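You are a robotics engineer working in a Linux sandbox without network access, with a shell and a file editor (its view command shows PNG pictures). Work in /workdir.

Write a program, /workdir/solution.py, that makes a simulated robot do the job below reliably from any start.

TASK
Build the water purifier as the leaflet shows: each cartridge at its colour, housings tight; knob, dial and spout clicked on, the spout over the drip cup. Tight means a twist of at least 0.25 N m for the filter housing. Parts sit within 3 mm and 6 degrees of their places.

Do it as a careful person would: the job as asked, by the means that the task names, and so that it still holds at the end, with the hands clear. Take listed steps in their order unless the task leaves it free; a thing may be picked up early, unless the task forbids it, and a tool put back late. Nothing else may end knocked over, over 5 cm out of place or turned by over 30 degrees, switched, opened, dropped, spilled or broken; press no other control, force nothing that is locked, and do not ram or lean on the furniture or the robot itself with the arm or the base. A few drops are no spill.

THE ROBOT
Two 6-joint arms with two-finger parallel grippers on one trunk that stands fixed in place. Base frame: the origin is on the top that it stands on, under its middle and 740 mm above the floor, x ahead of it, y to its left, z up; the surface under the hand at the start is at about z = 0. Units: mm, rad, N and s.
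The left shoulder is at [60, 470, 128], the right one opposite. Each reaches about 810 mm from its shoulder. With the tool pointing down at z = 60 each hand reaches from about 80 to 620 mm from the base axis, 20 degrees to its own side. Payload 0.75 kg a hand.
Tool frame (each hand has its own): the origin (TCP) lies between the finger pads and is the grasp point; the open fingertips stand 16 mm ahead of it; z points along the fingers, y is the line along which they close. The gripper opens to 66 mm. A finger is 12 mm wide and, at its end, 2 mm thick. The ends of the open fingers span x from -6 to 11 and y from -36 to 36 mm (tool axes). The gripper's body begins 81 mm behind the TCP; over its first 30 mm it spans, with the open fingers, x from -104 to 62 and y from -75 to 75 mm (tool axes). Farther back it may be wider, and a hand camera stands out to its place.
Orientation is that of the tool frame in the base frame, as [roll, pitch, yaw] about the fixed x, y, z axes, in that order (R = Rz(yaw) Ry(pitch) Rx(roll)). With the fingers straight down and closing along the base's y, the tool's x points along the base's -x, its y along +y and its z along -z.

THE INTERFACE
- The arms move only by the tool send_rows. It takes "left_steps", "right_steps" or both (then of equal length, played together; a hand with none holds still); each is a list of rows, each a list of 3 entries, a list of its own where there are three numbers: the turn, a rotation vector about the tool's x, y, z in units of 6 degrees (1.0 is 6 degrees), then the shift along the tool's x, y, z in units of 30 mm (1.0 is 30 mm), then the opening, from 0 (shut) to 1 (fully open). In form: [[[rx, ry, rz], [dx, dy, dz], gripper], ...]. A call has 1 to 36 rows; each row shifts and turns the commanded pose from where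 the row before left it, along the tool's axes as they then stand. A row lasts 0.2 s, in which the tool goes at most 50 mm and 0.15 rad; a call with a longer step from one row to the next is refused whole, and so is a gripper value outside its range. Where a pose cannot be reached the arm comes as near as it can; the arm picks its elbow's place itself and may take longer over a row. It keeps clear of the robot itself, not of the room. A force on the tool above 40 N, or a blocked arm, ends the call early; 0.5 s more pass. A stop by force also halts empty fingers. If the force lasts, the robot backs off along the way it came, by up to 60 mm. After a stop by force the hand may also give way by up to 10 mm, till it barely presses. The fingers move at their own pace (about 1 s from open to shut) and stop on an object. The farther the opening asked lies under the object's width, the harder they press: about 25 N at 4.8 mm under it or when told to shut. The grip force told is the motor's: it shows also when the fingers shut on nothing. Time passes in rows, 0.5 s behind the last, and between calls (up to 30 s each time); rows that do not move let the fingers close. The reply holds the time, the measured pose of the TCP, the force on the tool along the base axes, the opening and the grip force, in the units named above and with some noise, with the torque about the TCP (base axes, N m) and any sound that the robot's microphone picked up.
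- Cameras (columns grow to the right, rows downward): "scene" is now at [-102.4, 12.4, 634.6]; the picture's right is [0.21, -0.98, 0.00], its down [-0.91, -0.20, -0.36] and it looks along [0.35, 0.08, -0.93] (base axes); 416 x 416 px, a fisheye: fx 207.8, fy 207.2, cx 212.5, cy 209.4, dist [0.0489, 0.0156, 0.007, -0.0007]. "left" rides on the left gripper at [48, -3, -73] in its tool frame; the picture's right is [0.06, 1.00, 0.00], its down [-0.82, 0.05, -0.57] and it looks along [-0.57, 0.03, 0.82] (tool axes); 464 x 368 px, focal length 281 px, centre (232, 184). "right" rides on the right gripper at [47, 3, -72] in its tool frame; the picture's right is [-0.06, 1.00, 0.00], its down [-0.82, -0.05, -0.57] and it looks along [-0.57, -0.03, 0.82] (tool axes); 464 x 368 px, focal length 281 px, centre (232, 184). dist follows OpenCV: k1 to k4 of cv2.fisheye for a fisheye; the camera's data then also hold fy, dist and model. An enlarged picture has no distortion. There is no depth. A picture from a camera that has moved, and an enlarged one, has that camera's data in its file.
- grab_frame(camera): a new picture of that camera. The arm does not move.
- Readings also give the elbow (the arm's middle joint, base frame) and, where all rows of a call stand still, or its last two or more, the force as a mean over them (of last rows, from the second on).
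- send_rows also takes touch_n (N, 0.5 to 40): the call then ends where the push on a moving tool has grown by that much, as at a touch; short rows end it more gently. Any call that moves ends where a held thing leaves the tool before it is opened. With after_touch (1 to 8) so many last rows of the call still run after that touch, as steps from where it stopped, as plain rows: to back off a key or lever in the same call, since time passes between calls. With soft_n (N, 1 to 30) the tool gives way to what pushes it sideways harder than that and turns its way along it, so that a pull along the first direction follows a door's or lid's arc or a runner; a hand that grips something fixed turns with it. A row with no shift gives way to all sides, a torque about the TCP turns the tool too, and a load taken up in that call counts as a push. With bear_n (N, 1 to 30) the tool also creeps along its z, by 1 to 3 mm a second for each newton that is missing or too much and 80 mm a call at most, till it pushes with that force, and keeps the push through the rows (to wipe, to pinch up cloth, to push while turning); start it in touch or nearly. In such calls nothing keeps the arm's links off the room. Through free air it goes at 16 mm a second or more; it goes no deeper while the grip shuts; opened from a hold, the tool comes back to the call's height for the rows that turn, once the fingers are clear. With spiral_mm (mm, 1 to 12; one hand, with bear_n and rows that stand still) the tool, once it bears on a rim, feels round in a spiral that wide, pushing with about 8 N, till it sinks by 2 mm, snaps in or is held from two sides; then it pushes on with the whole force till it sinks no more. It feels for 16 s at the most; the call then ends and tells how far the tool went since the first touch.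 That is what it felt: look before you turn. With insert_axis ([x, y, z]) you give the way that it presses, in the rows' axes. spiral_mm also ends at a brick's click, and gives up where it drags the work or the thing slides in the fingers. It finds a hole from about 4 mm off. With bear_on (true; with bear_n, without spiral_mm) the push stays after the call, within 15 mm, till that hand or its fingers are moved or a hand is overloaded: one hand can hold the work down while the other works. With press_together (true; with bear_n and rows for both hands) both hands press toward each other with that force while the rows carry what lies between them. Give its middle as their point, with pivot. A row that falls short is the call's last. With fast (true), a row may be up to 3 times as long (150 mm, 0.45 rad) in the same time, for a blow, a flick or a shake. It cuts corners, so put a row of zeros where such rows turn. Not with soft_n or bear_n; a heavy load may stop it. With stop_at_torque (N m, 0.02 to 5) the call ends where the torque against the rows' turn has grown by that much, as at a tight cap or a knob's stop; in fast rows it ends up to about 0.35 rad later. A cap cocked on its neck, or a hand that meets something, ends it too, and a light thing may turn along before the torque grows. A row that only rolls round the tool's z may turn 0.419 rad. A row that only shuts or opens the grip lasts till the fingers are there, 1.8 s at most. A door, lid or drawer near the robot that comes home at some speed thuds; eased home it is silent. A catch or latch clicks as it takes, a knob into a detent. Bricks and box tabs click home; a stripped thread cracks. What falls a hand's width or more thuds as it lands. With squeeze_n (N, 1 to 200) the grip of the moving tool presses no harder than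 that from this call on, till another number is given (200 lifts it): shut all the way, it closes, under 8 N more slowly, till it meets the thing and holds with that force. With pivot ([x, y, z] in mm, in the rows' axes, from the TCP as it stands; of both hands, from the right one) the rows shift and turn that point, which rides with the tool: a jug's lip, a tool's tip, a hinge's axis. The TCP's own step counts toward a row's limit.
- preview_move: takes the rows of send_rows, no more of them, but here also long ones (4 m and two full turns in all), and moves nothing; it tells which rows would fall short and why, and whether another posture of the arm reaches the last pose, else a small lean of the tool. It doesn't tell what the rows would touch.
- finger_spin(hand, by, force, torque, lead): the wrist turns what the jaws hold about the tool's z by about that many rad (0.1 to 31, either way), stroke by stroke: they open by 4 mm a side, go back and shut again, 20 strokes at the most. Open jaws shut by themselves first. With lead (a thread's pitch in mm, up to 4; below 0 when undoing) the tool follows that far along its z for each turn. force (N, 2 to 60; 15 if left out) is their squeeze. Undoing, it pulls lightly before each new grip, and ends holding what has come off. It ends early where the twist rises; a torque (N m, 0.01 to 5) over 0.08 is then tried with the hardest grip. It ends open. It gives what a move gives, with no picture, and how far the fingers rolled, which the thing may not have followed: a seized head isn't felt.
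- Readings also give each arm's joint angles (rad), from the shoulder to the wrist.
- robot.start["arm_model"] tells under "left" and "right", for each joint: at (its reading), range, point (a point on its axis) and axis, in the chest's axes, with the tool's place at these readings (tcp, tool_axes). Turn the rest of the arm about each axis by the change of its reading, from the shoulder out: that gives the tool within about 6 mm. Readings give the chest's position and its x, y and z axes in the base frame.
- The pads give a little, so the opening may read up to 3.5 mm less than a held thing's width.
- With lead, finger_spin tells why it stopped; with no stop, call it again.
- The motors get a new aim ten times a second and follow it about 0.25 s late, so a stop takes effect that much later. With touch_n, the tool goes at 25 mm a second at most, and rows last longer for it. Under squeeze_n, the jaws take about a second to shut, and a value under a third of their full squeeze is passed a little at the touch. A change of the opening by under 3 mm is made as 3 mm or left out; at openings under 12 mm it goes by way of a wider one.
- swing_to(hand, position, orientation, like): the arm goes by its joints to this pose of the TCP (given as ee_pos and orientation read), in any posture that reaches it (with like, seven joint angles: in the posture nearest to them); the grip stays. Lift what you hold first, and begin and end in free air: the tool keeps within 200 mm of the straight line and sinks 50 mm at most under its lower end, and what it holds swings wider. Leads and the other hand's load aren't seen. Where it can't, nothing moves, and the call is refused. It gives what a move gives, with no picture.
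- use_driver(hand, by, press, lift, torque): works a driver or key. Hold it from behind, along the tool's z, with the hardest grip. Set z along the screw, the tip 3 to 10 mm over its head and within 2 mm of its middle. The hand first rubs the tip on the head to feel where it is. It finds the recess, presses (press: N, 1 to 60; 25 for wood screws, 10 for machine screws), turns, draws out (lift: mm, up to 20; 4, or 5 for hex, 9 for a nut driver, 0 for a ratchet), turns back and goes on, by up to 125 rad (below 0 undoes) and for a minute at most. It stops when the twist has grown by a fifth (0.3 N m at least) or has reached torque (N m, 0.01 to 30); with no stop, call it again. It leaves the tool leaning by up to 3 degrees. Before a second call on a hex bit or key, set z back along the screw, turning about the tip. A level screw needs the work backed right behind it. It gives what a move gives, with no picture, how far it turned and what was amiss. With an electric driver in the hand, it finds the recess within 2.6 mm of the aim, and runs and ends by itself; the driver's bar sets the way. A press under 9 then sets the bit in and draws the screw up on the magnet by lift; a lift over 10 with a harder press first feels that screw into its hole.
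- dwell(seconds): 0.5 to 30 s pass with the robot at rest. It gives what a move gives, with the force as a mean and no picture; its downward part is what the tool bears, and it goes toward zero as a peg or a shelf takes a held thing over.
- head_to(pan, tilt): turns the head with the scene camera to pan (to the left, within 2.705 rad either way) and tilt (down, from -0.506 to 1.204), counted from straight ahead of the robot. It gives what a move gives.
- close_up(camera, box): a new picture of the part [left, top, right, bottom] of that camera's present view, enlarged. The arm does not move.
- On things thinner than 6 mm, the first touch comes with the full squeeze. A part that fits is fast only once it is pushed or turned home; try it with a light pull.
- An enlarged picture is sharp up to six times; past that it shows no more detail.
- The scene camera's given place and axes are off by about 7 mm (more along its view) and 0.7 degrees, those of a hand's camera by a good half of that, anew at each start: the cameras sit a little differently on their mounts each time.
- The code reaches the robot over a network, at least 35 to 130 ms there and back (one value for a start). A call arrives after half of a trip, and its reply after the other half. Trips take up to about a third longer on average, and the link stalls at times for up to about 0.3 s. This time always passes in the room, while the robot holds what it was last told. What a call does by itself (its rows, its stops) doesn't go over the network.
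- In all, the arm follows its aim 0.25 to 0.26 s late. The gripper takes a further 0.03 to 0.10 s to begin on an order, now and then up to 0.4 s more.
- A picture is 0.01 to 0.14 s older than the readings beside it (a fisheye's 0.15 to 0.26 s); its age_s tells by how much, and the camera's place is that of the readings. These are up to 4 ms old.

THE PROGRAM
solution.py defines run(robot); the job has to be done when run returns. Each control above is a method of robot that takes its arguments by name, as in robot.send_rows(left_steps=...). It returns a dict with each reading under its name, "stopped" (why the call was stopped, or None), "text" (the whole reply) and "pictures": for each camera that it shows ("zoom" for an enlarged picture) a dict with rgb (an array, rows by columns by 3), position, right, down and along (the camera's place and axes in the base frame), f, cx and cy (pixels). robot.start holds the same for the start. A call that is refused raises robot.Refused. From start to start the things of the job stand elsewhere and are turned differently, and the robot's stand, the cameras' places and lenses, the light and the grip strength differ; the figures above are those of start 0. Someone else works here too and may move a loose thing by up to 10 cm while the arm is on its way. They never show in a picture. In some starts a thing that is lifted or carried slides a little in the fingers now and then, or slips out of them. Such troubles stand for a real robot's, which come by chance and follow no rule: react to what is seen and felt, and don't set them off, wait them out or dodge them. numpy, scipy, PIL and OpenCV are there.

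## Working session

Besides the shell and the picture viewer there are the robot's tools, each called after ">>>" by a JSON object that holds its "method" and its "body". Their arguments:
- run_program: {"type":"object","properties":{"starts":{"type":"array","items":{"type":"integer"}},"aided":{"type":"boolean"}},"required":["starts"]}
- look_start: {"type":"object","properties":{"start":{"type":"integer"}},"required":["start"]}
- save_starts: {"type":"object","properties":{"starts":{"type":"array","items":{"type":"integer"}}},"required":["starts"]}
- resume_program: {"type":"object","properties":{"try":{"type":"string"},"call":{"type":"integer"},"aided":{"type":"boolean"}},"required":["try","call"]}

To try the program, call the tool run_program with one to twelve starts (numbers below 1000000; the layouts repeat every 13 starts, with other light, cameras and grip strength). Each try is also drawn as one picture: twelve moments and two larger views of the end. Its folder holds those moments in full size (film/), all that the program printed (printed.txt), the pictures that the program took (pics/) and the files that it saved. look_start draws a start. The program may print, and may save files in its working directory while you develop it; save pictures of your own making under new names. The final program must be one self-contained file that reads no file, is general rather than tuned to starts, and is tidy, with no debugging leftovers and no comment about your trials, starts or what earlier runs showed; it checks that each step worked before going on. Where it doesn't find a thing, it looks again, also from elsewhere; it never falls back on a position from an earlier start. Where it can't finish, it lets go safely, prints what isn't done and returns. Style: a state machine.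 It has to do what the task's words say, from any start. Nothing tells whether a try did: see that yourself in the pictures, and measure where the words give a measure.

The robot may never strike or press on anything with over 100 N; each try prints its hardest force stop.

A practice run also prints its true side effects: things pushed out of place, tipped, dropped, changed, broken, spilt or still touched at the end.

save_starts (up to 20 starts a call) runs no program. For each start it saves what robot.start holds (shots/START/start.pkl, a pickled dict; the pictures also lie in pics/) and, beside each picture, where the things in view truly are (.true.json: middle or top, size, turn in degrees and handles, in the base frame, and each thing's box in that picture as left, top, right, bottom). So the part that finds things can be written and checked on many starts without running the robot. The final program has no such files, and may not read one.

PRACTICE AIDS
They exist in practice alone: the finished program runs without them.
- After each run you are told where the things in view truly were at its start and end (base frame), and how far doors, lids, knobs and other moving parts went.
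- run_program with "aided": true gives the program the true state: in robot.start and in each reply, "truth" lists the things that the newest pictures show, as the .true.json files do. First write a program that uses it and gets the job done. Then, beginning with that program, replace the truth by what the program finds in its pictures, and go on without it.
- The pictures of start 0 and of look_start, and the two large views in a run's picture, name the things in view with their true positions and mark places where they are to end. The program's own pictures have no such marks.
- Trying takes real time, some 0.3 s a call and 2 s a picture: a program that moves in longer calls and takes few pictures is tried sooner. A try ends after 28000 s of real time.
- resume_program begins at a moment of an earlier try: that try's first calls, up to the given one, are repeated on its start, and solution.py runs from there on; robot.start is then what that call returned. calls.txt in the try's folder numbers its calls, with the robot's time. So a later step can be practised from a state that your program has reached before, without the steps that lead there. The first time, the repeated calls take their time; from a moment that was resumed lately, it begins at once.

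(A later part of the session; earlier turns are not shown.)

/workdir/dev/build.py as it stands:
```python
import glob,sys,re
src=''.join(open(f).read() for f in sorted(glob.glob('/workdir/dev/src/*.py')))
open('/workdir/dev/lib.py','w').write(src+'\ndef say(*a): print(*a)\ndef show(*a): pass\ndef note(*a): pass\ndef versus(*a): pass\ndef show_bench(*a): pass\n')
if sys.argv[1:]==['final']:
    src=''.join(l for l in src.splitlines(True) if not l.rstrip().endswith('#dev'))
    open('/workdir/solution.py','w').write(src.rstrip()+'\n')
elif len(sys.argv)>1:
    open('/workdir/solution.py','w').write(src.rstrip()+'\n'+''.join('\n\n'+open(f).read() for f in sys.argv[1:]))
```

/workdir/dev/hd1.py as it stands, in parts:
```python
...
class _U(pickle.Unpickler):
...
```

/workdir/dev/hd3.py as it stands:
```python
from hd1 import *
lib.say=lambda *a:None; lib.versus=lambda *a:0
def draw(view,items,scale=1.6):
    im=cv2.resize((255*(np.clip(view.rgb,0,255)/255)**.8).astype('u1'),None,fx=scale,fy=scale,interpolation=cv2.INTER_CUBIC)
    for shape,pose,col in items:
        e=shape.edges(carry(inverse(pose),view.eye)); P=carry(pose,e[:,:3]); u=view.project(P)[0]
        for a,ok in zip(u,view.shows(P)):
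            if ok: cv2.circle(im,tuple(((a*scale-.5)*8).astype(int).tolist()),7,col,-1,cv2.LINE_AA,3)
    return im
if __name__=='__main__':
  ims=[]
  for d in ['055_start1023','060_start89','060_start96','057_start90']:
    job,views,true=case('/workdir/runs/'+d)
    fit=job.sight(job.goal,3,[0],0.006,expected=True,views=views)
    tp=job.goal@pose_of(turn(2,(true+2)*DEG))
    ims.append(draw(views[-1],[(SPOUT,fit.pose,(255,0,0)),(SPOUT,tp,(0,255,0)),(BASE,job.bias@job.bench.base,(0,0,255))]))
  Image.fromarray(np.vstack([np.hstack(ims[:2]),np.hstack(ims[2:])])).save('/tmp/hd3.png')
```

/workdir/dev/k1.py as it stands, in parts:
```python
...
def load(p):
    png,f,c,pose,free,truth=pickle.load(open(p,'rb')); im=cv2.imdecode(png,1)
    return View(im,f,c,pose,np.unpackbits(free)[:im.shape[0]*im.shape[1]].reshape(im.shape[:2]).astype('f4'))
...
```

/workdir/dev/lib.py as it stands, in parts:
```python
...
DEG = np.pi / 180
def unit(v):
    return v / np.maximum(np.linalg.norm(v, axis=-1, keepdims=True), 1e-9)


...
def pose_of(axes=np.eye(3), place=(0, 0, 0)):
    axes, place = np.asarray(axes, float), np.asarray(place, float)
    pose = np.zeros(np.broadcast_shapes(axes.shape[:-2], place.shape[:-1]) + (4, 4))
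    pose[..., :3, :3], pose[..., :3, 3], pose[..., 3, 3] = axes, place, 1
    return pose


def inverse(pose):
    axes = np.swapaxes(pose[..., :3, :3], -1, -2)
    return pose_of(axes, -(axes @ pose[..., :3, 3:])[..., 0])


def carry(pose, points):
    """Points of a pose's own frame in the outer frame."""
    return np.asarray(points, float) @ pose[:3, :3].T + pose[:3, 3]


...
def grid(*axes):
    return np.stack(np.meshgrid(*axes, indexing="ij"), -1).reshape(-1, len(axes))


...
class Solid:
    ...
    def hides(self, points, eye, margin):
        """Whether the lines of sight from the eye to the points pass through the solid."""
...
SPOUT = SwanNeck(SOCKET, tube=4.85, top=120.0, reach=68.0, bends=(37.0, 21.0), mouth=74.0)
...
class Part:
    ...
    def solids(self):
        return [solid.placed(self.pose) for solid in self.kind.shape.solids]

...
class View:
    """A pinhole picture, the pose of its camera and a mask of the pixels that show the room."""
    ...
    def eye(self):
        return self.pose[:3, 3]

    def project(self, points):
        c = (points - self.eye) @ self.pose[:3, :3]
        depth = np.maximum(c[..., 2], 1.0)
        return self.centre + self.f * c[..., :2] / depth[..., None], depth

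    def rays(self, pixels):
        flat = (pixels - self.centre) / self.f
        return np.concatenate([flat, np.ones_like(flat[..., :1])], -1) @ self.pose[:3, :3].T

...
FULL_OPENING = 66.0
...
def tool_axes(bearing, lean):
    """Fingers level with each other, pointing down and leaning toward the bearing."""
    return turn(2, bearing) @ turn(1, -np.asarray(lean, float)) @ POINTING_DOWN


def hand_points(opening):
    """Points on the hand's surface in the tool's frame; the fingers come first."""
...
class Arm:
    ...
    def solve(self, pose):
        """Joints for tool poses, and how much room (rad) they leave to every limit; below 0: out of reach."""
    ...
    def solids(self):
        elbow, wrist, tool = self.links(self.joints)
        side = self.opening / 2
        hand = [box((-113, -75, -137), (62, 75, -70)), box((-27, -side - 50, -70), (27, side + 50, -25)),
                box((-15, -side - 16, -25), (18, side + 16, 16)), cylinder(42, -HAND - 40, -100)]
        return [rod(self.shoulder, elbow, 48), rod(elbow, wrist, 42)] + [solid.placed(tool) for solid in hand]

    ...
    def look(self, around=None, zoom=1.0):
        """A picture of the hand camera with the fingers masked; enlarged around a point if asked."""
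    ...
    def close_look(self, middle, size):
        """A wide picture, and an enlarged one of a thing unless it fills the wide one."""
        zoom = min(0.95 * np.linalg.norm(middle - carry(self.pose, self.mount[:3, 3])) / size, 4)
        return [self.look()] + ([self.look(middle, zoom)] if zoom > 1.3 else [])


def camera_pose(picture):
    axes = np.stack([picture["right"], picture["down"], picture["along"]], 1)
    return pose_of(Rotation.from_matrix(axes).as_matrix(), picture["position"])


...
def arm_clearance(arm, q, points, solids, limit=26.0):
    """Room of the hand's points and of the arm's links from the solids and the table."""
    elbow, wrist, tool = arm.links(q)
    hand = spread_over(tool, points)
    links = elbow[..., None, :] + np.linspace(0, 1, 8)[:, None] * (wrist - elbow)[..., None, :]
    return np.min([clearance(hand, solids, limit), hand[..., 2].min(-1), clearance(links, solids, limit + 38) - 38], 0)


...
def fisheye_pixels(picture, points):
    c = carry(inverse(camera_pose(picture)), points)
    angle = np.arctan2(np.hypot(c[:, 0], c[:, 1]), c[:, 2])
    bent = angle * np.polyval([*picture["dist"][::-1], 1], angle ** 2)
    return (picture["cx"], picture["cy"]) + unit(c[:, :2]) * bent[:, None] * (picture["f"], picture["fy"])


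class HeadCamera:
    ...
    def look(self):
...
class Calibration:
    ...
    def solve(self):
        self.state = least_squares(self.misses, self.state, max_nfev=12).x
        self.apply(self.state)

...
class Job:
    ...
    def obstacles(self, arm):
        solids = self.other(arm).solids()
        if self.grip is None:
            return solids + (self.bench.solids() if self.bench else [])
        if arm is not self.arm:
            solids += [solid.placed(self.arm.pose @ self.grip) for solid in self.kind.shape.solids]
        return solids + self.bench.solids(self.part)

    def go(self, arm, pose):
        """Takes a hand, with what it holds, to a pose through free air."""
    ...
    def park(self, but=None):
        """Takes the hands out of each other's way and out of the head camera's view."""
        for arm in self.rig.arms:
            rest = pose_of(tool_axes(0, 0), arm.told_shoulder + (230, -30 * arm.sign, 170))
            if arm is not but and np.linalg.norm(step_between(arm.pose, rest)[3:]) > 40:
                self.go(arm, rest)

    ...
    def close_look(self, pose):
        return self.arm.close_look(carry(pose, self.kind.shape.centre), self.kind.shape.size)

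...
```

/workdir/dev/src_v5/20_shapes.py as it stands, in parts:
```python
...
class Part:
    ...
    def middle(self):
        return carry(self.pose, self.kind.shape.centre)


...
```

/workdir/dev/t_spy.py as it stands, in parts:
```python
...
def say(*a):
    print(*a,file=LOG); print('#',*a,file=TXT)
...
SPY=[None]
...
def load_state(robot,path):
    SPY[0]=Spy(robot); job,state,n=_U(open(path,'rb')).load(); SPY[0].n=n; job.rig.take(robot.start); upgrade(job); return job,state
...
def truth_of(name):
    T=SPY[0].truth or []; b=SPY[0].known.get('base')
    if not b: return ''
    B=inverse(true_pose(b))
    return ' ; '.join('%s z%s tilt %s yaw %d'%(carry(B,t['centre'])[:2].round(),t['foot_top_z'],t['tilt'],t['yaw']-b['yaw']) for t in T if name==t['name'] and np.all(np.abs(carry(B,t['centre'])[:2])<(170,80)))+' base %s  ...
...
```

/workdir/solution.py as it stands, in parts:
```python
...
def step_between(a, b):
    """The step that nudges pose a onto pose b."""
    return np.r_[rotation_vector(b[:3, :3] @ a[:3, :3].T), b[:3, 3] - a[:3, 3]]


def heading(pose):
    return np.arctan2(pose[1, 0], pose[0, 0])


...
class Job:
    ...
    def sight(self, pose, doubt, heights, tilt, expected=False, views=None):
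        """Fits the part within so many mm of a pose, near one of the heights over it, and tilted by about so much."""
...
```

```bash
cd /workdir; grep -n "^class Head" -A48 solution.py; grep -n "^class Hold" -A16 solution.py; grep -n "^def grasps_of" -A32 solution.py; grep -n "    def press" -A24 solution.py; grep -n "    def settle" -A26 solution.py; grep -n "^def best_poses" -A16 solution.py; grep -n "^def score" -A24 solution.py
```

```text
1599:class HeadCamera:
1600-    """Joins enlarged pictures into one view that looks straight down from the head."""
1601-    area = np.array([(-20.0, -720.0), (720.0, 660.0)])
1602-    tile = 340.0
1603-
1604-    def __init__(self, rig):
1605-        self.rig = rig
1606-        self.correction = np.eye(4)
1607-        self.angles = self.wide = None
1608-
1609-    def turn_to(self, pan, tilt):
1610-        if (pan, tilt) != self.angles:
1611-            self.rig.take(self.rig.robot.head_to(pan=pan, tilt=tilt))
1612-            self.rig.take(self.rig.robot.dwell(seconds=0.5))
1613-            self.angles, self.wide = (pan, tilt), self.rig.robot.grab_frame(camera="scene")["pictures"]["scene"]
1614-
1615-    def look(self):
1616-        low, high = self.area
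1617-        camera = camera_pose(self.wide) @ self.correction
1618-        eye = camera[:3, 3]
1619-        size = np.ceil(high - low).astype(int)[::-1]
1620-        overhead = pose_of(np.array([[0, -1, 0], [-1, 0, 0], [0, 0, -1]]), eye)
1621-        centre = (high - eye[:2])[::-1]
1622-        pixels = grid(np.arange(size[1]) + 0.5, np.arange(size[0]) + 0.5).reshape(size[1], size[0], 2)
1623-        table = np.dstack([high - pixels, np.zeros(size[::-1])]).astype(np.float32)
1624-        total, weights = np.zeros((size[1], size[0], 3), np.float32), np.zeros((size[1], size[0], 1), np.float32)
1625-        counts = np.ceil((high - low) / (self.tile * 1.1)).astype(int)
1626-        half = (high - low) / counts / 2
1627-        middles = low + half * (1 + 2 * grid(*map(np.arange, counts)))
1628-        for middle in middles[np.argsort(np.abs(middles[:, 1]) + 0.01 * middles[:, 0])]:
1629-            corners = np.c_[middle + (half + 25) * grid((-1, 0, 1), (-1, 0, 1)), np.zeros(9)]
1630-            outline = fisheye_pixels(self.wide, corners)
1631-            side = min(np.ptp(outline, axis=0).max(), 300)
1632-            corner = np.clip((outline.min(0) + outline.max(0) - side) / 2, 0, self.wide["rgb"].shape[0] - side)
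1633-            window = np.round(np.r_[corner, corner + side]).astype(int).tolist()
1634-            picture = self.rig.robot.close_up(camera="scene", box=window)["pictures"]["zoom"]
1635-            tile = View(picture["rgb"], picture["f"], (picture["cx"], picture["cy"]), camera)
1636-            spots = tile.project(table)[0].astype(np.float32)
1637-            colours = cv2.remap(tile.rgb, spots - 0.5, None, cv2.INTER_CUBIC).clip(0)
1638-            border = np.minimum(spots, np.subtract(tile.rgb.shape[1::-1], spots)).min(-1, keepdims=True)
1639-            weight = (np.clip(border - 3, 0, 60) ** 2).astype(np.float32)
1640-            shared = (weight[..., 0] > 0) & (weights[..., 0] > 0)
1641-            if shared.sum() > 500:
1642-                colours *= np.median((total[shared] / weights[shared] + 1) / (colours[shared] + 1), axis=0)
1643-            total += colours * weight
1644-            weights += weight
1645-        free = cv2.erode((weights[..., 0] > 0).astype(np.float32), np.ones((7, 7)))
1646-        view = View(total / np.maximum(weights, 1e-6), eye[2], centre, overhead, free)
1647-        for arm in self.rig.arms:
442:class Hold:
443-    """A way to take a part."""
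444-    height: float      # over its foot, where the pads meet its axis
445-    past: float = 0.0  # how far the fingertips reach beyond that point
446-    cost: float = 0.0
447-    sides: int = 1     # from how many sides, evenly spread
448-    out: float = 0.0   # how far that point lies off the axis, which makes for a poor push
449-
450-
451-@dataclass(frozen=True, eq=False)
452-class Kind:
453-    """A kind of part: how it is held and how it goes on."""
454-    shape: object
455-    width: float  # between the fingers
456-    holds: tuple
457-    rest: float   # height of its foot over the deck when it is home
458-    entry: float  # how far above that it first meets what it goes on
1258:def grasps_of(kind, awkward=False):
1259-    """The tool poses in a part's own frame that keep the hand clear of the part, what each costs, and what more
1260-    it costs to push with it. Where it lies awkwardly, a round part may also be taken across or by its other end."""
1261-    found, solids = [], kind.shape.solids
1262-    for hold in kind.holds:
1263-        grasps, leans = pinches(kind, hold)
1264-        fits = clearance(spread_over(grasps, hand_points(kind.width)[FINGER_POINTS:]), solids) > 8
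1265-        if kind is SWAN_NECK:
1266-            for distance in np.arange(0, BACK_OFF, 8):
1267-                fits &= clearance(spread_over(backed(grasps, distance), hand_points(spread_for(kind))), solids) > 6
1268-            flat = np.abs(grasps[:, 0, 1]) < 0.01
1269-            for opening in (kind.width, kind.width + 12):
1270-                fits &= flat | (clearance(spread_over(grasps, hand_points(opening)), solids[2:]) > 8)
1271-        costs = hold.cost + (3.0 if kind.wall else 0.6) * leans[fits]
1272-        found.append((grasps[fits], costs, np.full(len(costs), hold.out / 50)))
1273-    if awkward and kind.shape.round and not kind.wall:
1274-        grasps, leans = pinches(kind, Hold(kind.shape.height / 2, 4))
1275-        across = grasps[leans > 50 * DEG]
1276-        grasps = np.concatenate([across, flipped(kind.shape) @ np.concatenate([across, found[-1][0]])])
1277-        grasps = grasps[clearance(spread_over(grasps, hand_points(kind.width)), solids) > -0.7]
1278-        found.append((grasps, np.ones(len(grasps)), np.ones(len(grasps))))
1279-    return [np.concatenate(column) for column in zip(*found)]
1280-
1281-
1282-def backed(tool, distance=BACK_OFF):
1283-    return shifted(tool, -distance * tool[..., :3, 2])
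1284-
1285-
1286-def stance_quality(arm, tools, rise, opening, solids, shut=None):
1287-    """How well the arm can stand at tool poses, come to them along the fingers, shut them so far
1288-    and rise from them: at most 2, and minus infinity if it cannot."""
1289-    if len(tools) > 400:
1290-        return np.concatenate([stance_quality(arm, some, rise, opening, solids, shut)
986:    def press(self, pushes, done=lambda: False):
987-        """Pushes on what holds the hand up with one force after another, till it is done, and eases off again.
988-        Where the force is well over the joints' friction, the readings keep it straight."""
989-        trim = np.zeros(3)
990-        for push in pushes:
991-            stopped = self.follow([self.pushing(self.pose, push + trim)] * 4, free=False, relax=False)
992-            if stopped or done():
993-                break
994-            trim = np.clip(trim + 0.6 * (push + self.reads("contact_force")) * (push[2] < -12), -12, 12)
995-        self.ease()
996-
997-    @property
998-    def outward(self):
999-        return unit((self.pose[:3, 3] - self.shoulder) * (1, 1, 0))
1000-
1001-    def ease(self):
1002-        self.follow([self.joints] * 2, free=False)
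1003-
1004-    def follow(self, path, free=True, relax=True, **options):
1005-        """Plays a path of joints, one row each, and takes the aim's lead back at its end if it is to relax.
1006-        A move through free air also tells how the aim has drifted. Returns why it was stopped, or None."""
1007-        start = last = self.read_joints
1008-        way, aims = np.zeros(6), [self.aim]
1009-        for i, q in enumerate(np.asarray(path) - self.offsets):
1010-            moves = np.abs(q - last) > 7e-4
1056:    def settle(self, target, within, point=PINCH, upright=1.0, tries=8):
1057-        """Works against the joints' friction till a point of the tool is where the target has it.
1058-        upright tells how much a miss in height counts."""
1059-        for attempt in range(tries + 1):
1060-            q = self.joints
1061-            miss = carry(target, point) - carry(self.pose, point)
1062-            blocked = np.abs(self.drift).max() > 0.024
1063-            askew = np.linalg.norm(step_between(self.pose, target)[:3]) > 0.015
1064-            if np.linalg.norm(miss * (1, 1, upright)) < within and not askew or attempt == tries or blocked:
1065-                return np.linalg.norm(miss)
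1066-            step = self.joint_step(q, self.pose, target)
1067-            if not askew:
1068-                slopes = self.levers(q, point).T[:3]
1069-                step = np.r_[np.linalg.solve(slopes @ slopes.T + 400 * np.eye(3), slopes @ miss), 0, 0, 0]
1070-                step[np.abs(step) < 8e-4] = 0
1071-            stopped = self.follow([q + step], relax=False)
1072-            if stopped:
1073-                raise Trouble(f"the {self.side} arm was stopped: {stopped}")
1074-
1075-    def travel(self, corners):
1076-        """Runs through a list of joints, easing in and out."""
1077-        corners = np.array(corners)
1078-        dense = np.concatenate([np.linspace(a, b, 25, endpoint=False) for a, b in zip(corners, corners[1:])]
1079-                               + [corners[-1:]])
1080-        poses = self.forward(dense)
1081-        shift = np.linalg.norm(np.diff(poses[:, :3, 3], axis=0), axis=1) / 42
1082-        spin = Rotation.from_matrix(np.swapaxes(poses[:-1, :3, :3], 1, 2) @ poses[1:, :3, :3]).magnitude() / 0.13
661:def best_poses(view, shape, poses, sigma, wanted, apart):
662-    """The few poses out of many that agree best with the picture, each unlike the better ones."""
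663-    poses = promising(view, shape, poses, sigma)
664-    if not len(poses):
665-        return []
666-    poses = poses[np.argsort(-agreement(view, shape, poses, sigma, 100))]
667-    marks = poses[:, :3, 3:] + poses[:, :3, :3] @ np.diag([0.0 if shape.round else 60.0, 0.0, 60.0])
668-    chosen, left = [], np.ones(len(poses), bool)
669-    while left.any() and len(chosen) < wanted:
670-        i = np.argmax(left)
671-        chosen.append(pose_of(Rotation.from_matrix(poses[i, :3, :3]).as_matrix(), poses[i, :3, 3]))
672-        left &= np.linalg.norm(marks - marks[i], axis=1).max(1) > apart
673-    return chosen
674-
675-
676-@dataclass
677-class Fit:
```

```bash
cd /workdir; grep -n "heard: snap" runs/052_start5003/log.txt | tail -2; awk '/PLAN spout [lr]/{f=1} f' runs/052_start5003/log.txt | grep -v seek | tail -62 | cut -c1-200; echo; echo ======; awk '/PLAN spout [lr]/{f=1} f' runs/046_start68/log.txt | grep -v seek | tail -16 | cut -c1-200
```

```text
776:   ! 714 None ['heard: snap']
1353:   ! 1002 None ['heard: snap']
-- 977 lift 1677 real 1631
-- 978 bring 1679 real 1633
-- 979 align 1684 real 1636
base found 0.00 vis 0.00 [0. 0. 0. 0. 0. 0.] sd [1.2  1.2  0.71]
head base 0.92 0.31 [ 0.09  0.03  0.54 -1.25 -0.04  0.13]
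base found 0.79 vis 0.05 [-0.02  0.01  0.03 -1.45  0.43 -0.36] sd [0.51 0.65 0.58]
grip 0.53/0.58 vis 0.31 [ 0.02 -0.44 -0.37  0.11  0.12  0.18] opening 9.9 truth [ 1.6 -0.2 -1.2  0.6  0. ] before [ 1.8 -0.3 -0.8  0.5  0. ]
-- 992 insert 1696 real 1650
centred 0.8 [ 0.04 -0.44 18.27]
down to 8 [1.23 0.07 7.95] [1.5, -0.8, -1.7]
down to 4 [ 0.9  -0.37  4.15] [0.5, -0.1, -0.8]
-- 1000 click 1708 real 1659
   bearing [ 0.  0. -8.] [-1.2, 0.1, 12.2] [ 369.71 -143.57   96.94] []
   ! 1002 None ['heard: snap']
   bearing [  0.   0. -16.] [1.6, 3.5, 16.7] [ 369.24 -143.52   88.25] ['snap']
-- 1003 release 1712 real 1666
-- 1005 inspect 1716 real 1668
sight spout found 0.70/0.75 vis 0.54 [ 0.19  0.94 -6.84  0.85 -3.97  0.41] truth [4.  0.6 0.7 1.  0. ]
TROUBLE inspect the spout does not sit right
TRUTH spout [127.   3.] z[36.0, 161.0] tilt 0 yaw 0 base [356.0, -3.0, 28.0] -100.0
-- 1006 retreat 1716 real 1668
-- 1009 choose 1720 real 1670
-- 1009 survey 1720 real 1670
head base 0.84 0.30 [ 0.06  0.05  0.81 -1.05  0.08  0.01]
-- 1018 plan 1726 real 1678
PLAN spout right merit 2.06 seat leans 1 0 from [ 371.04 -137.93   36.71] truth [4.  0.6 0.7 1.  0. ]
-- 1018 approach 1726 real 1678
-- 1020 locate 1733 real 1680
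support True 0.48 0.03 [ 4.17  6.25 -0.03]
sight spout found 0.64/0.66 vis 0.59 [-0.11 -0.35  6.59 -0.68  1.06 -0.4 ] truth [-3.7  3.2 -1.6  5.4  0. ]
-- 1022 plan 1733 real 1681
PLAN spout right merit 1.94 seat leans 5 0 from [ 370.93 -133.4    38.1 ] truth [-3.7  3.2 -1.6  5.4  0. ]
-- 1022 approach 1733 real 1681
-- 1024 locate 1736 real 1683
support True 0.62 0.03 [-6.97 -6.06 -0.12]
sight spout found 0.61/0.63 vis 0.77 [-0.48  0.03  1.16 -0.85  0.31 -0.09] truth [-3.6  2.4 -1.1  5.1  0. ]
-- 1026 grasp 1736 real 1684
grasp err 0.5 opening 9.9 force 23.7 shift [0.7  0.35 0.52]
-- 1032 lift 1746 real 1689
swivel 2 room 0.51 gap 26.0 step 0.01
-- 1033 swivel 1748 real 1691
swivel 2 room 0.51 gap 26.0 step 0.01
base found 0.97 vis 0.19 [-0.04  0.05  0.02  1.88 -0.08 -0.36] sd [0.49 0.78 0.42]
grip 0.66/0.70 vis 0.55 [ 0.7   1.1  -0.41 -2.93 -0.72  3.31] opening 9.9 truth [-2.   1.6 -0.2  0.9  0. ] before [-4.5  3.2  2.5  0.4  0. ]
swivel 1 room 0.50 gap 26.0 step 0.01
-- 1040 click 1761 real 1715
   bearing [ 0.  0. -8.] [2.4, 3.6, 11.8] [ 367.41 -132.81  130.25] []
   bearing [  0.   0. -16.] [4.3, 5.2, 16.8] [ 367.5  -132.51  128.44] []
   bearing [  0.   0. -22.] [-0.5, -1.6, 17.3] [ 367.88 -132.49  119.5 ] []
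   bearing [  0.   0. -26.] [2.7, 3.1, 17.0] [ 368.45 -132.38  104.21] []
   bearing [  0.   0. -29.] [1.6, 2.5, 22.7] [ 368.89 -132.36   83.91] []
base found 0.96 vis 0.14 [-0.05  0.03 -0.01  2.85 -0.6   0.93] sd [0.36 0.6  0.45]
grip 0.16/0.16 vis 0.26 [ 0.21 -0.   -0.35  0.09  0.47 -0.89] opening 9.9 truth [ -1.2   2.  -45.5   2.2   0. ] before [ -1.2   1.8 -46.3   2.1   0. ]
TROUBLE click the spout has not clicked on
-- 1051 withdraw 1779 real 1747
-- 1053 retreat 1784 real 1757
-- 1056 review 1789 real 1761
support True 0.84 0.03 [ 0.88  9.5  -0.08]
sight spout found 0.76/0.85 vis 0.59 [-0.15 -0.09 -0.94  0.54 -2.32 -0.06] truth [-1.4 -0.7 -1.1  5.1  0. ]
-- 1058 plan 1789 real 1762
-- 1058 give_up 1789 real 1762
-- 1060 finish 1792 real 1763

======
base found 0.79 vis 0.13 [ 0.    0.05  0.15 -0.36 -2.87  1.38] sd [0.58 0.58 0.48]
grip 0.71/0.77 vis 0.32 [-0.16  3.24 -0.2  -3.13  0.17 -6.2 ] opening 7.8 truth [0.3 0.8 0.9 3.1 4. ] before [-1.   6.2  0.6  0.2  4. ]
-- 888 insert 1424 real 2147
centred 2.5 [-0.39  0.48 16.56]
down to 8 [-1.35 -0.87  1.6 ] [9.7, 13.0, 0.5]
down to 4 [-0.72 -0.48  0.48] [7.5, 9.2, -0.7]
-- 895 click 1435 real 2164
   ! 896 None ['heard: snap']
press 25 [-1.81 -5.16 -7.07] [-8.0, -9.9, -6.2] ['snap']
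-- 897 release 1440 real 2178
-- 899 inspect 1444 real 2181
sight spout found 0.71/0.71 vis 0.71 [-0.25  0.99 -2.82 -1.56 -2.48  0.05] truth [-1.2 -1.2 -0.1  1.   0. ]
TRUTH spout [125.   3.] z[36.0, 161.0] tilt 0 yaw -5 base [274.0, 53.0, 28.0] 13.0
-- 900 choose 1444 real 2182
-- 900 finish 1444 real 2182
   ! 901 None ['heard: pop']
```

```bash
cd /workdir; grep -n "sounds" solution.py; for s in 89 93 94 95 96 97 98 99 100; do f=$(ls runs/060_start$s/s*_inspect.pkl | tail -1); n=$(basename $f | cut -c2-5); echo "$s $f $(grep "^$((10#$n)) " runs/060_start$s/calls.txt) | $(grep -- "^-- $((10#$n)) inspect" runs/060_start$s/log.txt)"; done; cat dev/RES; sed -n 1646,1656p solution.py; grep -n "    def park" -A14 solution.py; grep -n "    def go" -A26 solution.py; grep -n "def find_base" -A26 solution.py | tail -32
```

```text
1133:        self.sounds = []
1140:                self.sounds += line[6:].replace(",", " ").split()
2213:        return [sound for sound in self.rig.sounds if sound in ("snap", "pop")][-1:] == ["snap"]
2575:        self.rig.sounds = []
89 runs/060_start89/s0877_inspect.pkl 877 1398.0 s send_rows | -- 877 inspect 1398 real 1315
93 runs/060_start93/s0840_inspect.pkl 840 1364.7 s send_rows | -- 840 inspect 1365 real 1274
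94 runs/060_start94/s0859_inspect.pkl 859 1380.6 s send_rows | -- 859 inspect 1381 real 1344
95 runs/060_start95/s0831_inspect.pkl 831 1350.2 s send_rows | -- 831 inspect 1350 real 1262
96 runs/060_start96/s0911_inspect.pkl 911 1481.3 s send_rows | -- 911 inspect 1481 real 1411
97 runs/060_start97/s0960_inspect.pkl 960 1548.9 s send_rows | -- 960 inspect 1549 real 1456
98 runs/060_start98/s1067_inspect.pkl 1067 1726.3 s send_rows | -- 1067 inspect 1726 real 1597
99 runs/060_start99/s0808_inspect.pkl 808 1384.2 s send_rows | -- 808 inspect 1384 real 1315
100 runs/060_start100/s0885_inspect.pkl 885 1404.8 s send_rows | -- 885 inspect 1405 real 1339
/workdir/runs/057_start86/s0753_retreat.pkl 12
        view = View(total / np.maximum(weights, 1e-6), eye[2], centre, overhead, free)
        for arm in self.rig.arms:
            for points in arm.outline():
                view.cover(points, 4)
        return view


def find_base(view):
    """The purifier's base in an overhead view, by its likeness to a white slab with labels and heads."""
    cell = 3.0
    grey = cv2.resize(view.rgb.min(2), None, fx=1 / cell, fy=1 / cell, interpolation=cv2.INTER_AREA)
2096:    def park(self, but=None):
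2097-        """Takes the hands out of each other's way and out of the head camera's view."""
2098-        for arm in self.rig.arms:
2099-            rest = pose_of(tool_axes(0, 0), arm.told_shoulder + (230, -30 * arm.sign, 170))
2100-            if arm is not but and np.linalg.norm(step_between(arm.pose, rest)[3:]) > 40:
2101-                self.go(arm, rest)
2102-
2103-    def viewpoints(self, arm, target, axes, distances):
2104-        """Of the tool poses that point the camera at a target, those that the arm can take with room to spare."""
2105-        ahead = carry(arm.mount, unit(np.array([0, -0.2, 1])) * distances[:, None])
2106-        poses = pose_of(axes, target - (axes @ ahead[..., None])[..., 0])
2107-        poses = poses[arm.solve(poses)[1] > 0.05]
2108-        return poses[arm_clearance(arm, arm.solve(poses)[0], hand_points(FULL_OPENING), self.obstacles(arm), 60) > 55]
2109-
2110-    def aim_camera(self, arm, target, lean, roll, distance):
2067:    def goal(self):
2068-        return self.bias @ self.move.goal
2069-
2070-    @property
2071-    def entry(self):
2072-        return self.bench.entry(self.part, self.move.goal)
2073-
2074-    # moving about
2075-
2076-    def other(self, arm):
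2077-        return self.rig.arms[arm is self.rig.arms[0]]
2078-
2079-    def obstacles(self, arm):
2080-        solids = self.other(arm).solids()
2081-        if self.grip is None:
2082-            return solids + (self.bench.solids() if self.bench else [])
2083-        if arm is not self.arm:
2084-            solids += [solid.placed(self.arm.pose @ self.grip) for solid in self.kind.shape.solids]
2085-        return solids + self.bench.solids(self.part)
2086-
2087:    def go(self, arm, pose):
2088-        """Takes a hand, with what it holds, to a pose through free air."""
2089-        if not arm.aim_known:
2090-            arm.rest()
2091-        points = hand_points(arm.opening)
2092-        if self.grip is not None and arm is self.arm:
2093-            points = np.vstack([points, carry(self.grip, surface_points(self.kind.shape))])
2094-        arm.travel(plan_path(arm, arm.solve(pose)[0], points, self.obstacles(arm)))
2095-
2096-    def park(self, but=None):
2097-        """Takes the hands out of each other's way and out of the head camera's view."""
2098-        for arm in self.rig.arms:
2099-            rest = pose_of(tool_axes(0, 0), arm.told_shoulder + (230, -30 * arm.sign, 170))
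2100-            if arm is not but and np.linalg.norm(step_between(arm.pose, rest)[3:]) > 40:
2101-                self.go(arm, rest)
2102-
2103-    def viewpoints(self, arm, target, axes, distances):
2104-        """Of the tool poses that point the camera at a target, those that the arm can take with room to spare."""
2105-        ahead = carry(arm.mount, unit(np.array([0, -0.2, 1])) * distances[:, None])
2106-        poses = pose_of(axes, target - (axes @ ahead[..., None])[..., 0])
2107-        poses = poses[arm.solve(poses)[1] > 0.05]
2108-        return poses[arm_clearance(arm, arm.solve(poses)[0], hand_points(FULL_OPENING), self.obstacles(arm), 60) > 55]
2109-
2110-    def aim_camera(self, arm, target, lean, roll, distance):
2111-        """Points a hand's camera at a target, about as asked. Returns whether the arm can do that."""
2112-        bearing = np.arctan2(*(target - arm.shoulder)[1::-1])
2113-        rolled, farther, pitch = grid((1, 0.8), (0, 50, -30), 0.15 * np.arange(5)).T
--
2131:    def goal_in_reach(self):
2132-        return self.arm.solve(np.array([self.over_goal(0), self.over_goal(self.entry + HOVER)]))[1].min() > -0.1
2133-
2134-    def back_away(self):
2135-        """Takes the open hand off a part: back along the fingers if the arm can, else upward."""
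2136-        arm = self.arm
2137-        ways = np.array([backed(arm.pose), backed(arm.pose, 40), shifted(arm.pose, 45 * UP)])
2138-        able = arm.solve(ways)[1] > -0.1
2139-        if able.any():
2140-            arm.glide(ways[able.argmax()], 60)
2141-
2142-    def centre(self, height):
2143-        """Brings the held part's foot to so far over its goal, and well onto the goal's axis."""
2144-        self.arm.glide(self.over_goal(height), 30, touch_n=20)
2145-        error = self.arm.settle(self.over_goal(height), 0.6, self.grip[:3, 3], upright=0.25)
2146-
2147-    def descend(self, height):
2148-        """Lowers the held part till its foot is so far over its goal. Returns how much is left of the way."""
2149-        for _ in range(2):
2150-            self.arm.follow(self.arm.line(self.over_goal(height), 22), free=False, touch_n=20)
2151-            self.check_hold()
2152-            if self.held_miss()[2] - height < 1.5 or self.arm.reads("contact_force")[2] > 8:
2153-                break
2154-        return self.held_miss()[2] - height
2155-
2156-    def feel_down(self, height, pitch):
2157-        """Lowers the held part; where it stands on something, lifts it and tries a pitch or two to the sides."""
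1676-    return max(fits, key=lambda fit: fit.found * fit.visible)
1677-
1678-
1679-def level(pose, height=0.0):
--
1926:    def find_base(self):
1927-        """Follows the base if it has been shifted."""
1928-        bench = self.bench
1929-        for steps in (np.zeros((1, 6)), grid([0], [0], span(0.5, 0.025), span(120, 4), span(120, 4), [0])):
1930-            for pose in best_poses(self.view, BASE, nudged(bench.base, steps), 2.5, 3, 10):
1931-                on_it = [solid.placed(pose @ inverse(bench.base))
1932-                         for part in bench.parts if part.home for solid in part.solids]
1933-                fit = fit_shape([self.view], BASE, pose, [0.002, 0.002, 0.03, 6, 6, 0.5], 6, on_it)
1934-                if fit.visible < 0.04 and len(steps) == 1:
1935-                    return
1936-                if fit.found > 0.55 and fit.visible > 0.04:
1937-                    if np.linalg.norm(step_between(bench.base, fit.pose) * (150, 150, 150, 1, 1, 1)) > 2.5:
1938-                        bench.move_base(level(fit.pose))
1939-                    return
1940-        raise Trouble("the base is not to be seen")
1941-
1942-    def find_stand(self, shape):
1943-        """Finds the rings' board or the spout's block, unless it is still where it was."""
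1944-        stands = self.bench.stands
1945-        known = stands.pop(shape, None)
1946-        others = self.bench.solids(*(part for part in self.bench.parts if not part.home))
1947-        wood = self.coloured(WOOD)
1948-        if known is None or self.judge(shape, wood, known, others)[0] < 0.25:
1949-            places = self.places[::3] * (1, 1, 0)
1950-            matches = self.search(shape, wood, turned(np.eye(4), 4)[:45], others, places)
1951-            score, fit = max(matches, key=lambda match: match[0], default=(0.0, None))
1952-            known = fit.pose if score > 0.25 else known
```

```bash
cd /workdir/dev; cat > t_look.py <<'EOF'
import glob
def dump_views(tag,views):
    with open('k_%s.pkl'%tag,'wb') as f: pickle.dump(([(cv2.imencode('.png',v.rgb.clip(0,255).astype('u1'))[1],v.f,v.centre,v.pose,np.packbits(v.free>.5)) for v in views],SPY[0].truth),f)
def run(robot):
    k=int(os.getcwd().split('start')[-1])
    job,state=load_state(robot,sorted(glob.glob('/workdir/runs/060_start%d/s*_inspect.pkl'%k))[-1])
    part=job.part; part.pose=job.goal
    job.park()
    dump_views('head',[job.head.look()])
    head=job.head; target=carry(job.goal,SPOUT.centre); camera=camera_pose(head.wide)@head.correction
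    views=[]
    for side in (130,70):
        corner=np.clip(fisheye_pixels(head.wide,target[None])[0]-side/2,0,head.wide['rgb'].shape[0]-side)
        p=job.rig.robot.close_up(camera='scene',box=np.round(np.r_[corner,corner+side]).astype(int).tolist())['pictures']['zoom']
        views.append(View(p['rgb'],p['f'],(p['cx'],p['cy']),camera))
    dump_views('headzoom',views)
    marks=carry(job.goal,SPOUT.middle[::3]); target=carry(job.goal,(34,0,95))
    for arm in job.rig.arms:
        bearings,leans,distances=grid(np.arange(0,360,12)*DEG,(-.25,0,.25,.5,.75),(220,300,400)).T
        axes=tool_axes(bearings,leans)
        ahead=carry(arm.mount,unit(np.array([0,-0.3,1]))*distances[:,None])
        poses=pose_of(axes,target-(axes@ahead[...,None])[...,0])
        poses=poses[arm.solve(poses)[1]>0.05]
        if not len(poses): continue
        poses=poses[arm_clearance(arm,arm.solve(poses)[0],hand_points(FULL_OPENING),job.obstacles(arm),60)>55]
        if not len(poses): continue
        cams=poses@arm.mount; blockers=job.bench.solids(part); merit=[]
        for cam in cams:
            c=carry(inverse(cam),marks); u=c[:,:2]/c[:,2:]
            ok=(np.abs(u[:,0])<.78)&(u[:,1]>-.62)&(u[:,1]<-.03)&~np.any([s.hides(marks,cam[:3,3],2.0) for s in blockers],0)
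            merit.append(ok.mean()+0.5*unit(cam[:3,3]-target)[2]-np.linalg.norm(cam[:3,3]-target)/1500)
        merit=np.array(merit); ways=unit(cams[:,:3,3]-target)
        for i in range(3):
            j=merit.argmax()
            if merit[j]<0.5: break
            say(arm.side,i,merit[j],cams[j,:3,3]-target)
            try: job.go(arm,poses[j])
            except Trouble as e: say('T',e); merit[j]=-9; continue
            dump_views('%s%d'%(arm.side,i),arm.close_look(carry(job.goal,SPOUT.centre),SPOUT.size))
            merit[ways@ways[j]>np.cos(22*DEG)]=-9
        job.park()
    say('TRUTH',truth_of('swan-neck spout'),job.rig.sounds)
EOF
python3 build.py t_spy.py t_look.py
```

```text
(no output)
```

>>> {"method": "resume_program", "body": {"try": "060_start96", "call": 911, "aided": true}}

```text
start 96: the program ran to its end; ended at 1520 s after 31 calls; force stops 0; side effects: none; picture: runs/062_start96/film.png
truly, at the start (base frame, mm): purifier base middle [401.0, -55.0, 28.0], turned -103.0 degrees; sealing ring middle [362.0, 173.0, 17.0], turned -90.0 degrees; sediment cartridge middle [377.0, -386.0, 48.0], turned -158.0 degrees; sealing ring middle [362.0, 263.0, 17.0], turned -90.0 degrees; carbon cartridge middle [348.0, -519.0, 48.0], turned -57.0 degrees; sealing ring middle [361.0, 353.0, 17.0], turned -90.0 degrees; membrane cartridge middle [426.0, -316.0, 48.0], turned -80.0 degrees; spout collar middle [189.0, 72.0, 5.0], turned 56.0 degrees; drip cup middle [198.0, -135.0, 11.0], turned -42.0 degrees; drip grille middle [600.0, 370.0, 5.0], turned -138.0 degrees; filter housing middle [535.0, -316.0, 29.0], turned -65.0 degrees; filter housing middle [501.0, -413.0, 29.0], turned 177.0 degrees; filter housing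 middle [486.0, -531.0, 29.0], turned -98.0 degrees; swan-neck spout middle [326.0, -274.0, 73.0], turned -90.0 degrees; flow knob middle [205.0, -48.0, 10.0], turned 6.0 degrees; month dial middle [237.0, -251.0, 7.0], turned 8.0 degrees
truly, at the end (base frame, mm): purifier base middle [399.0, -54.0, 28.0], turned -103.0 degrees; sealing ring middle [421.0, -113.0, 29.0], turned -31.0 degrees; sediment cartridge middle [457.0, 50.0, 90.0], turned -102.0 degrees; sealing ring middle [439.0, -31.0, 29.0], turned 164.0 degrees; carbon cartridge middle [438.0, -31.0, 90.0], turned -1.0 degrees; membrane cartridge middle [421.0, -114.0, 90.0], turned -57.0 degrees; spout collar middle [405.0, -185.0, 31.0], turned 14.0 degrees; drip cup middle [336.0, -167.0, 37.0], turned -148.0 degrees; drip grille middle [336.0, -168.0, 47.0], turned -159.0 degrees; filter housing middle [421.0, -113.0, 87.0], turned 123.0 degrees; filter housing middle [457.0, 51.0, 87.0], turned 143.0 degrees; filter housing middle [439.0, -31.0, 87.0], turned 33.0 degrees; swan-neck spout middle [375.0, -178.0, 99.0], turned -105.0 degrees; flow knob middle [345.0, -93.0, 39.0], turned -141.0 degrees; month dial middle [381.0, 68.0, 36.0], turned 116.0 degrees; peg block middle [347.0, -275.0, 14.0], turned -90.0 degrees
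```

```bash
cd /workdir; ls runs | tail -2; d=runs/$(ls runs | tail -1); ls $d; cat $d/log.txt | cut -c1-200
```

```text
061_start110
062_start96
calls.txt
film
film.png
k_head.pkl
k_headzoom.pkl
k_left0.pkl
k_left1.pkl
k_left2.pkl
k_right0.pkl
k_right1.pkl
k_right2.pkl
log.txt
pics
printed.txt
sag.txt
solution.py
texts.txt
left 0 1.1437736645047551 [-71.41 205.8  206.26]
left 1 1.0966126744445093 [-130.95  140.69  107.04]
left 2 0.8299460077778426 [ 16.94 191.45 107.04]
right 0 1.351943406183726 [-15.82   4.3  219.39]
right 1 1.3275476096538594 [ 43.38 -54.6  208.65]
right 2 1.273667466241904 [-119.06    4.3   184.95]
TRUTH [126.   5.] z[36.0, 161.0] tilt 0 yaw -2 base [399.0, -54.0, 28.0] -103.0 ['snap']
```

```bash
cd /workdir/dev; cp final_v14.py ../solution.py; cat > hd4.py <<'EOF'
from hd3 import *
def views_of(p):
    L,truth=pickle.load(open(p,'rb')); out=[]
    for png,f,c,pose,free in L:
        rgb=cv2.imdecode(png,1); out.append(View(rgb,f,c,pose,np.unpackbits(free)[:rgb.shape[0]*rgb.shape[1]].reshape(rgb.shape[:2]).astype('f4')))
    return out,truth
if __name__=='__main__':
    job=_U(open('/workdir/runs/060_start96/s0911_inspect.pkl','rb')).load()[0]; ims=[]
    for t in 'headzoom left0 left1 left2 right0 right1 right2'.split():
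        views,_=views_of('/workdir/runs/062_start96/k_%s.pkl'%t)
        fit=job.sight(job.goal,3,[0],0.006,expected=True,views=views)
        print(t,len(views),heading(inverse(job.bench.base)@fit.pose)/DEG+90,fit.outline,fit.visible,step_between(job.goal,fit.pose)[3:])
        im=draw(views[-1],[(SPOUT,fit.pose,(255,0,0))],1.0); ims.append(cv2.resize(im,(464,368)) if im.shape[:2]!=(368,464) else im)
    ims.append(ims[0]*0)
    Image.fromarray(np.vstack([np.hstack(ims[:4]),np.hstack(ims[4:])])).save('/tmp/hd4.png')
EOF
python3 hd4.py
```

```text
Traceback (most recent call last):
  File "/workdir/dev/hd4.py", line 8, in <module>
    job=_U(open('/workdir/runs/060_start96/s0911_inspect.pkl','rb')).load()[0]; ims=[]
        ^^
NameError: name '_U' is not defined
```

View /tmp/hd4.png

```text
The path /tmp/hd4.png does not exist. Please provide a valid path.
```

```bash
cd /workdir/dev; sed -i '1a from hd1 import _U' hd4.py; python3 hd4.py
```

```text
headzoom 2 -2.299029625316578 0.5978035696036266 0.9323076923107692 [ 0.67 -2.04  0.03]
left0 2 -3.745502870368142 0.7443503165589838 0.9373776908043052 [ 0.23 -1.66  0.49]
left1 2 -3.587929939360123 0.6918305969942176 0.929133858269685 [ 1.35 -2.16 -0.28]
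left2 2 -7.043461283959459 0.7390005658951466 0.6011787819273084 [ 1.11 -1.71  0.47]
right0 2 -1.030727823845254 0.605012089241164 0.9398496240639097 [-0.58 -1.36 -0.18]
right1 2 -1.0588661784155704 0.7146981845324964 0.7449856733553009 [0.44 0.35 0.2 ]
right2 2 -1.3594876951328416 0.6462314263877318 0.9113300492635468 [ 1.11 -1.51  0.04]
```

View /tmp/hd4.png

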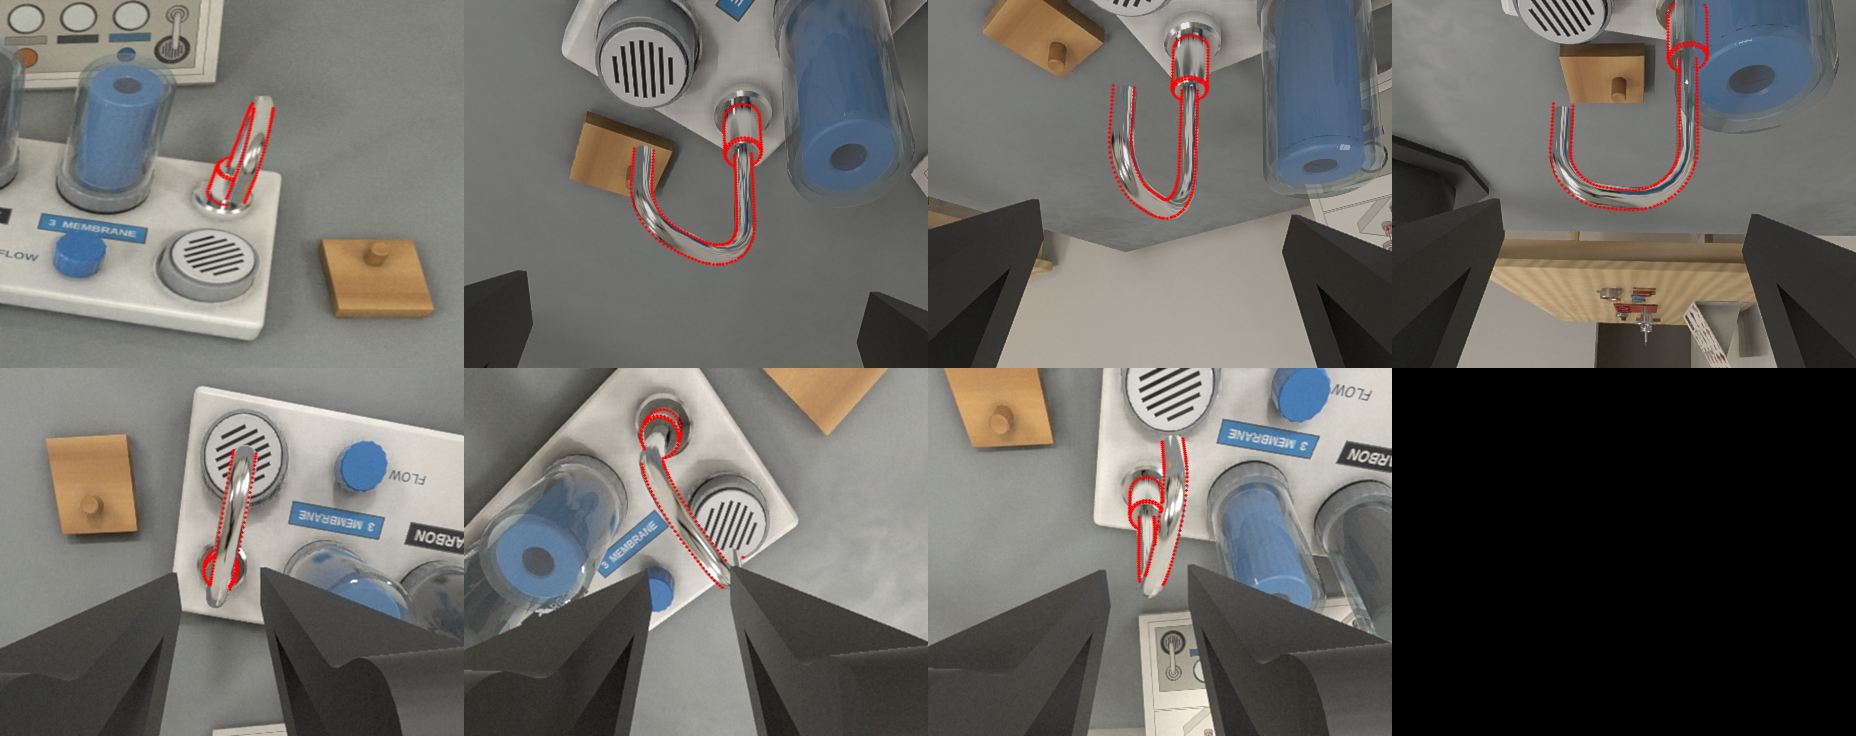

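```bash
cd /workdir/dev; cat > hd5.py <<'EOF'
from hd4 import *
views,_=views_of('/workdir/runs/062_start96/k_headzoom.pkl'); v=views[-1]
print(v.rgb.shape,v.f)
ray=v.rays(np.array([130.,50.])); c=v.eye-ray*v.eye[2]/ray[2]; print(c)
s=6; n=900
px=grid(np.arange(n),np.arange(n)).reshape(n,n,2)
P=np.dstack([c[0]-(px[...,0]-n/2)/s,c[1]-(px[...,1]-n/2)/s,np.zeros((n,n))])
u=v.project(P)[0].astype('f4')
Image.fromarray(cv2.remap(v.rgb,u-.5,None,cv2.INTER_CUBIC).clip(0,255).astype('u1')).save('/tmp/hd5.png')
EOF
python3 hd5.py; ls /workdir/runs | head -30; ls /workdir/*.png /workdir/dev/*.png /tmp/*leaf* 2>/dev/null | head
```

```text
(416, 416, 3) 1135.2
[ 604.4  -161.27    0.  ]
002_start0
003_start0
004_start0
004_start2
004_start8
005_start8
006_start8
007_start8
008_start15
008_start8
009_start8
010_start8
011_start8
012_start0
012_start3
012_start8
013_start14
013_start15
013_start17
013_start18
013_start19
013_start20
013_start22
013_start23
013_start24
013_start25
014_start14
015_start14
016_start14
017_start14
```

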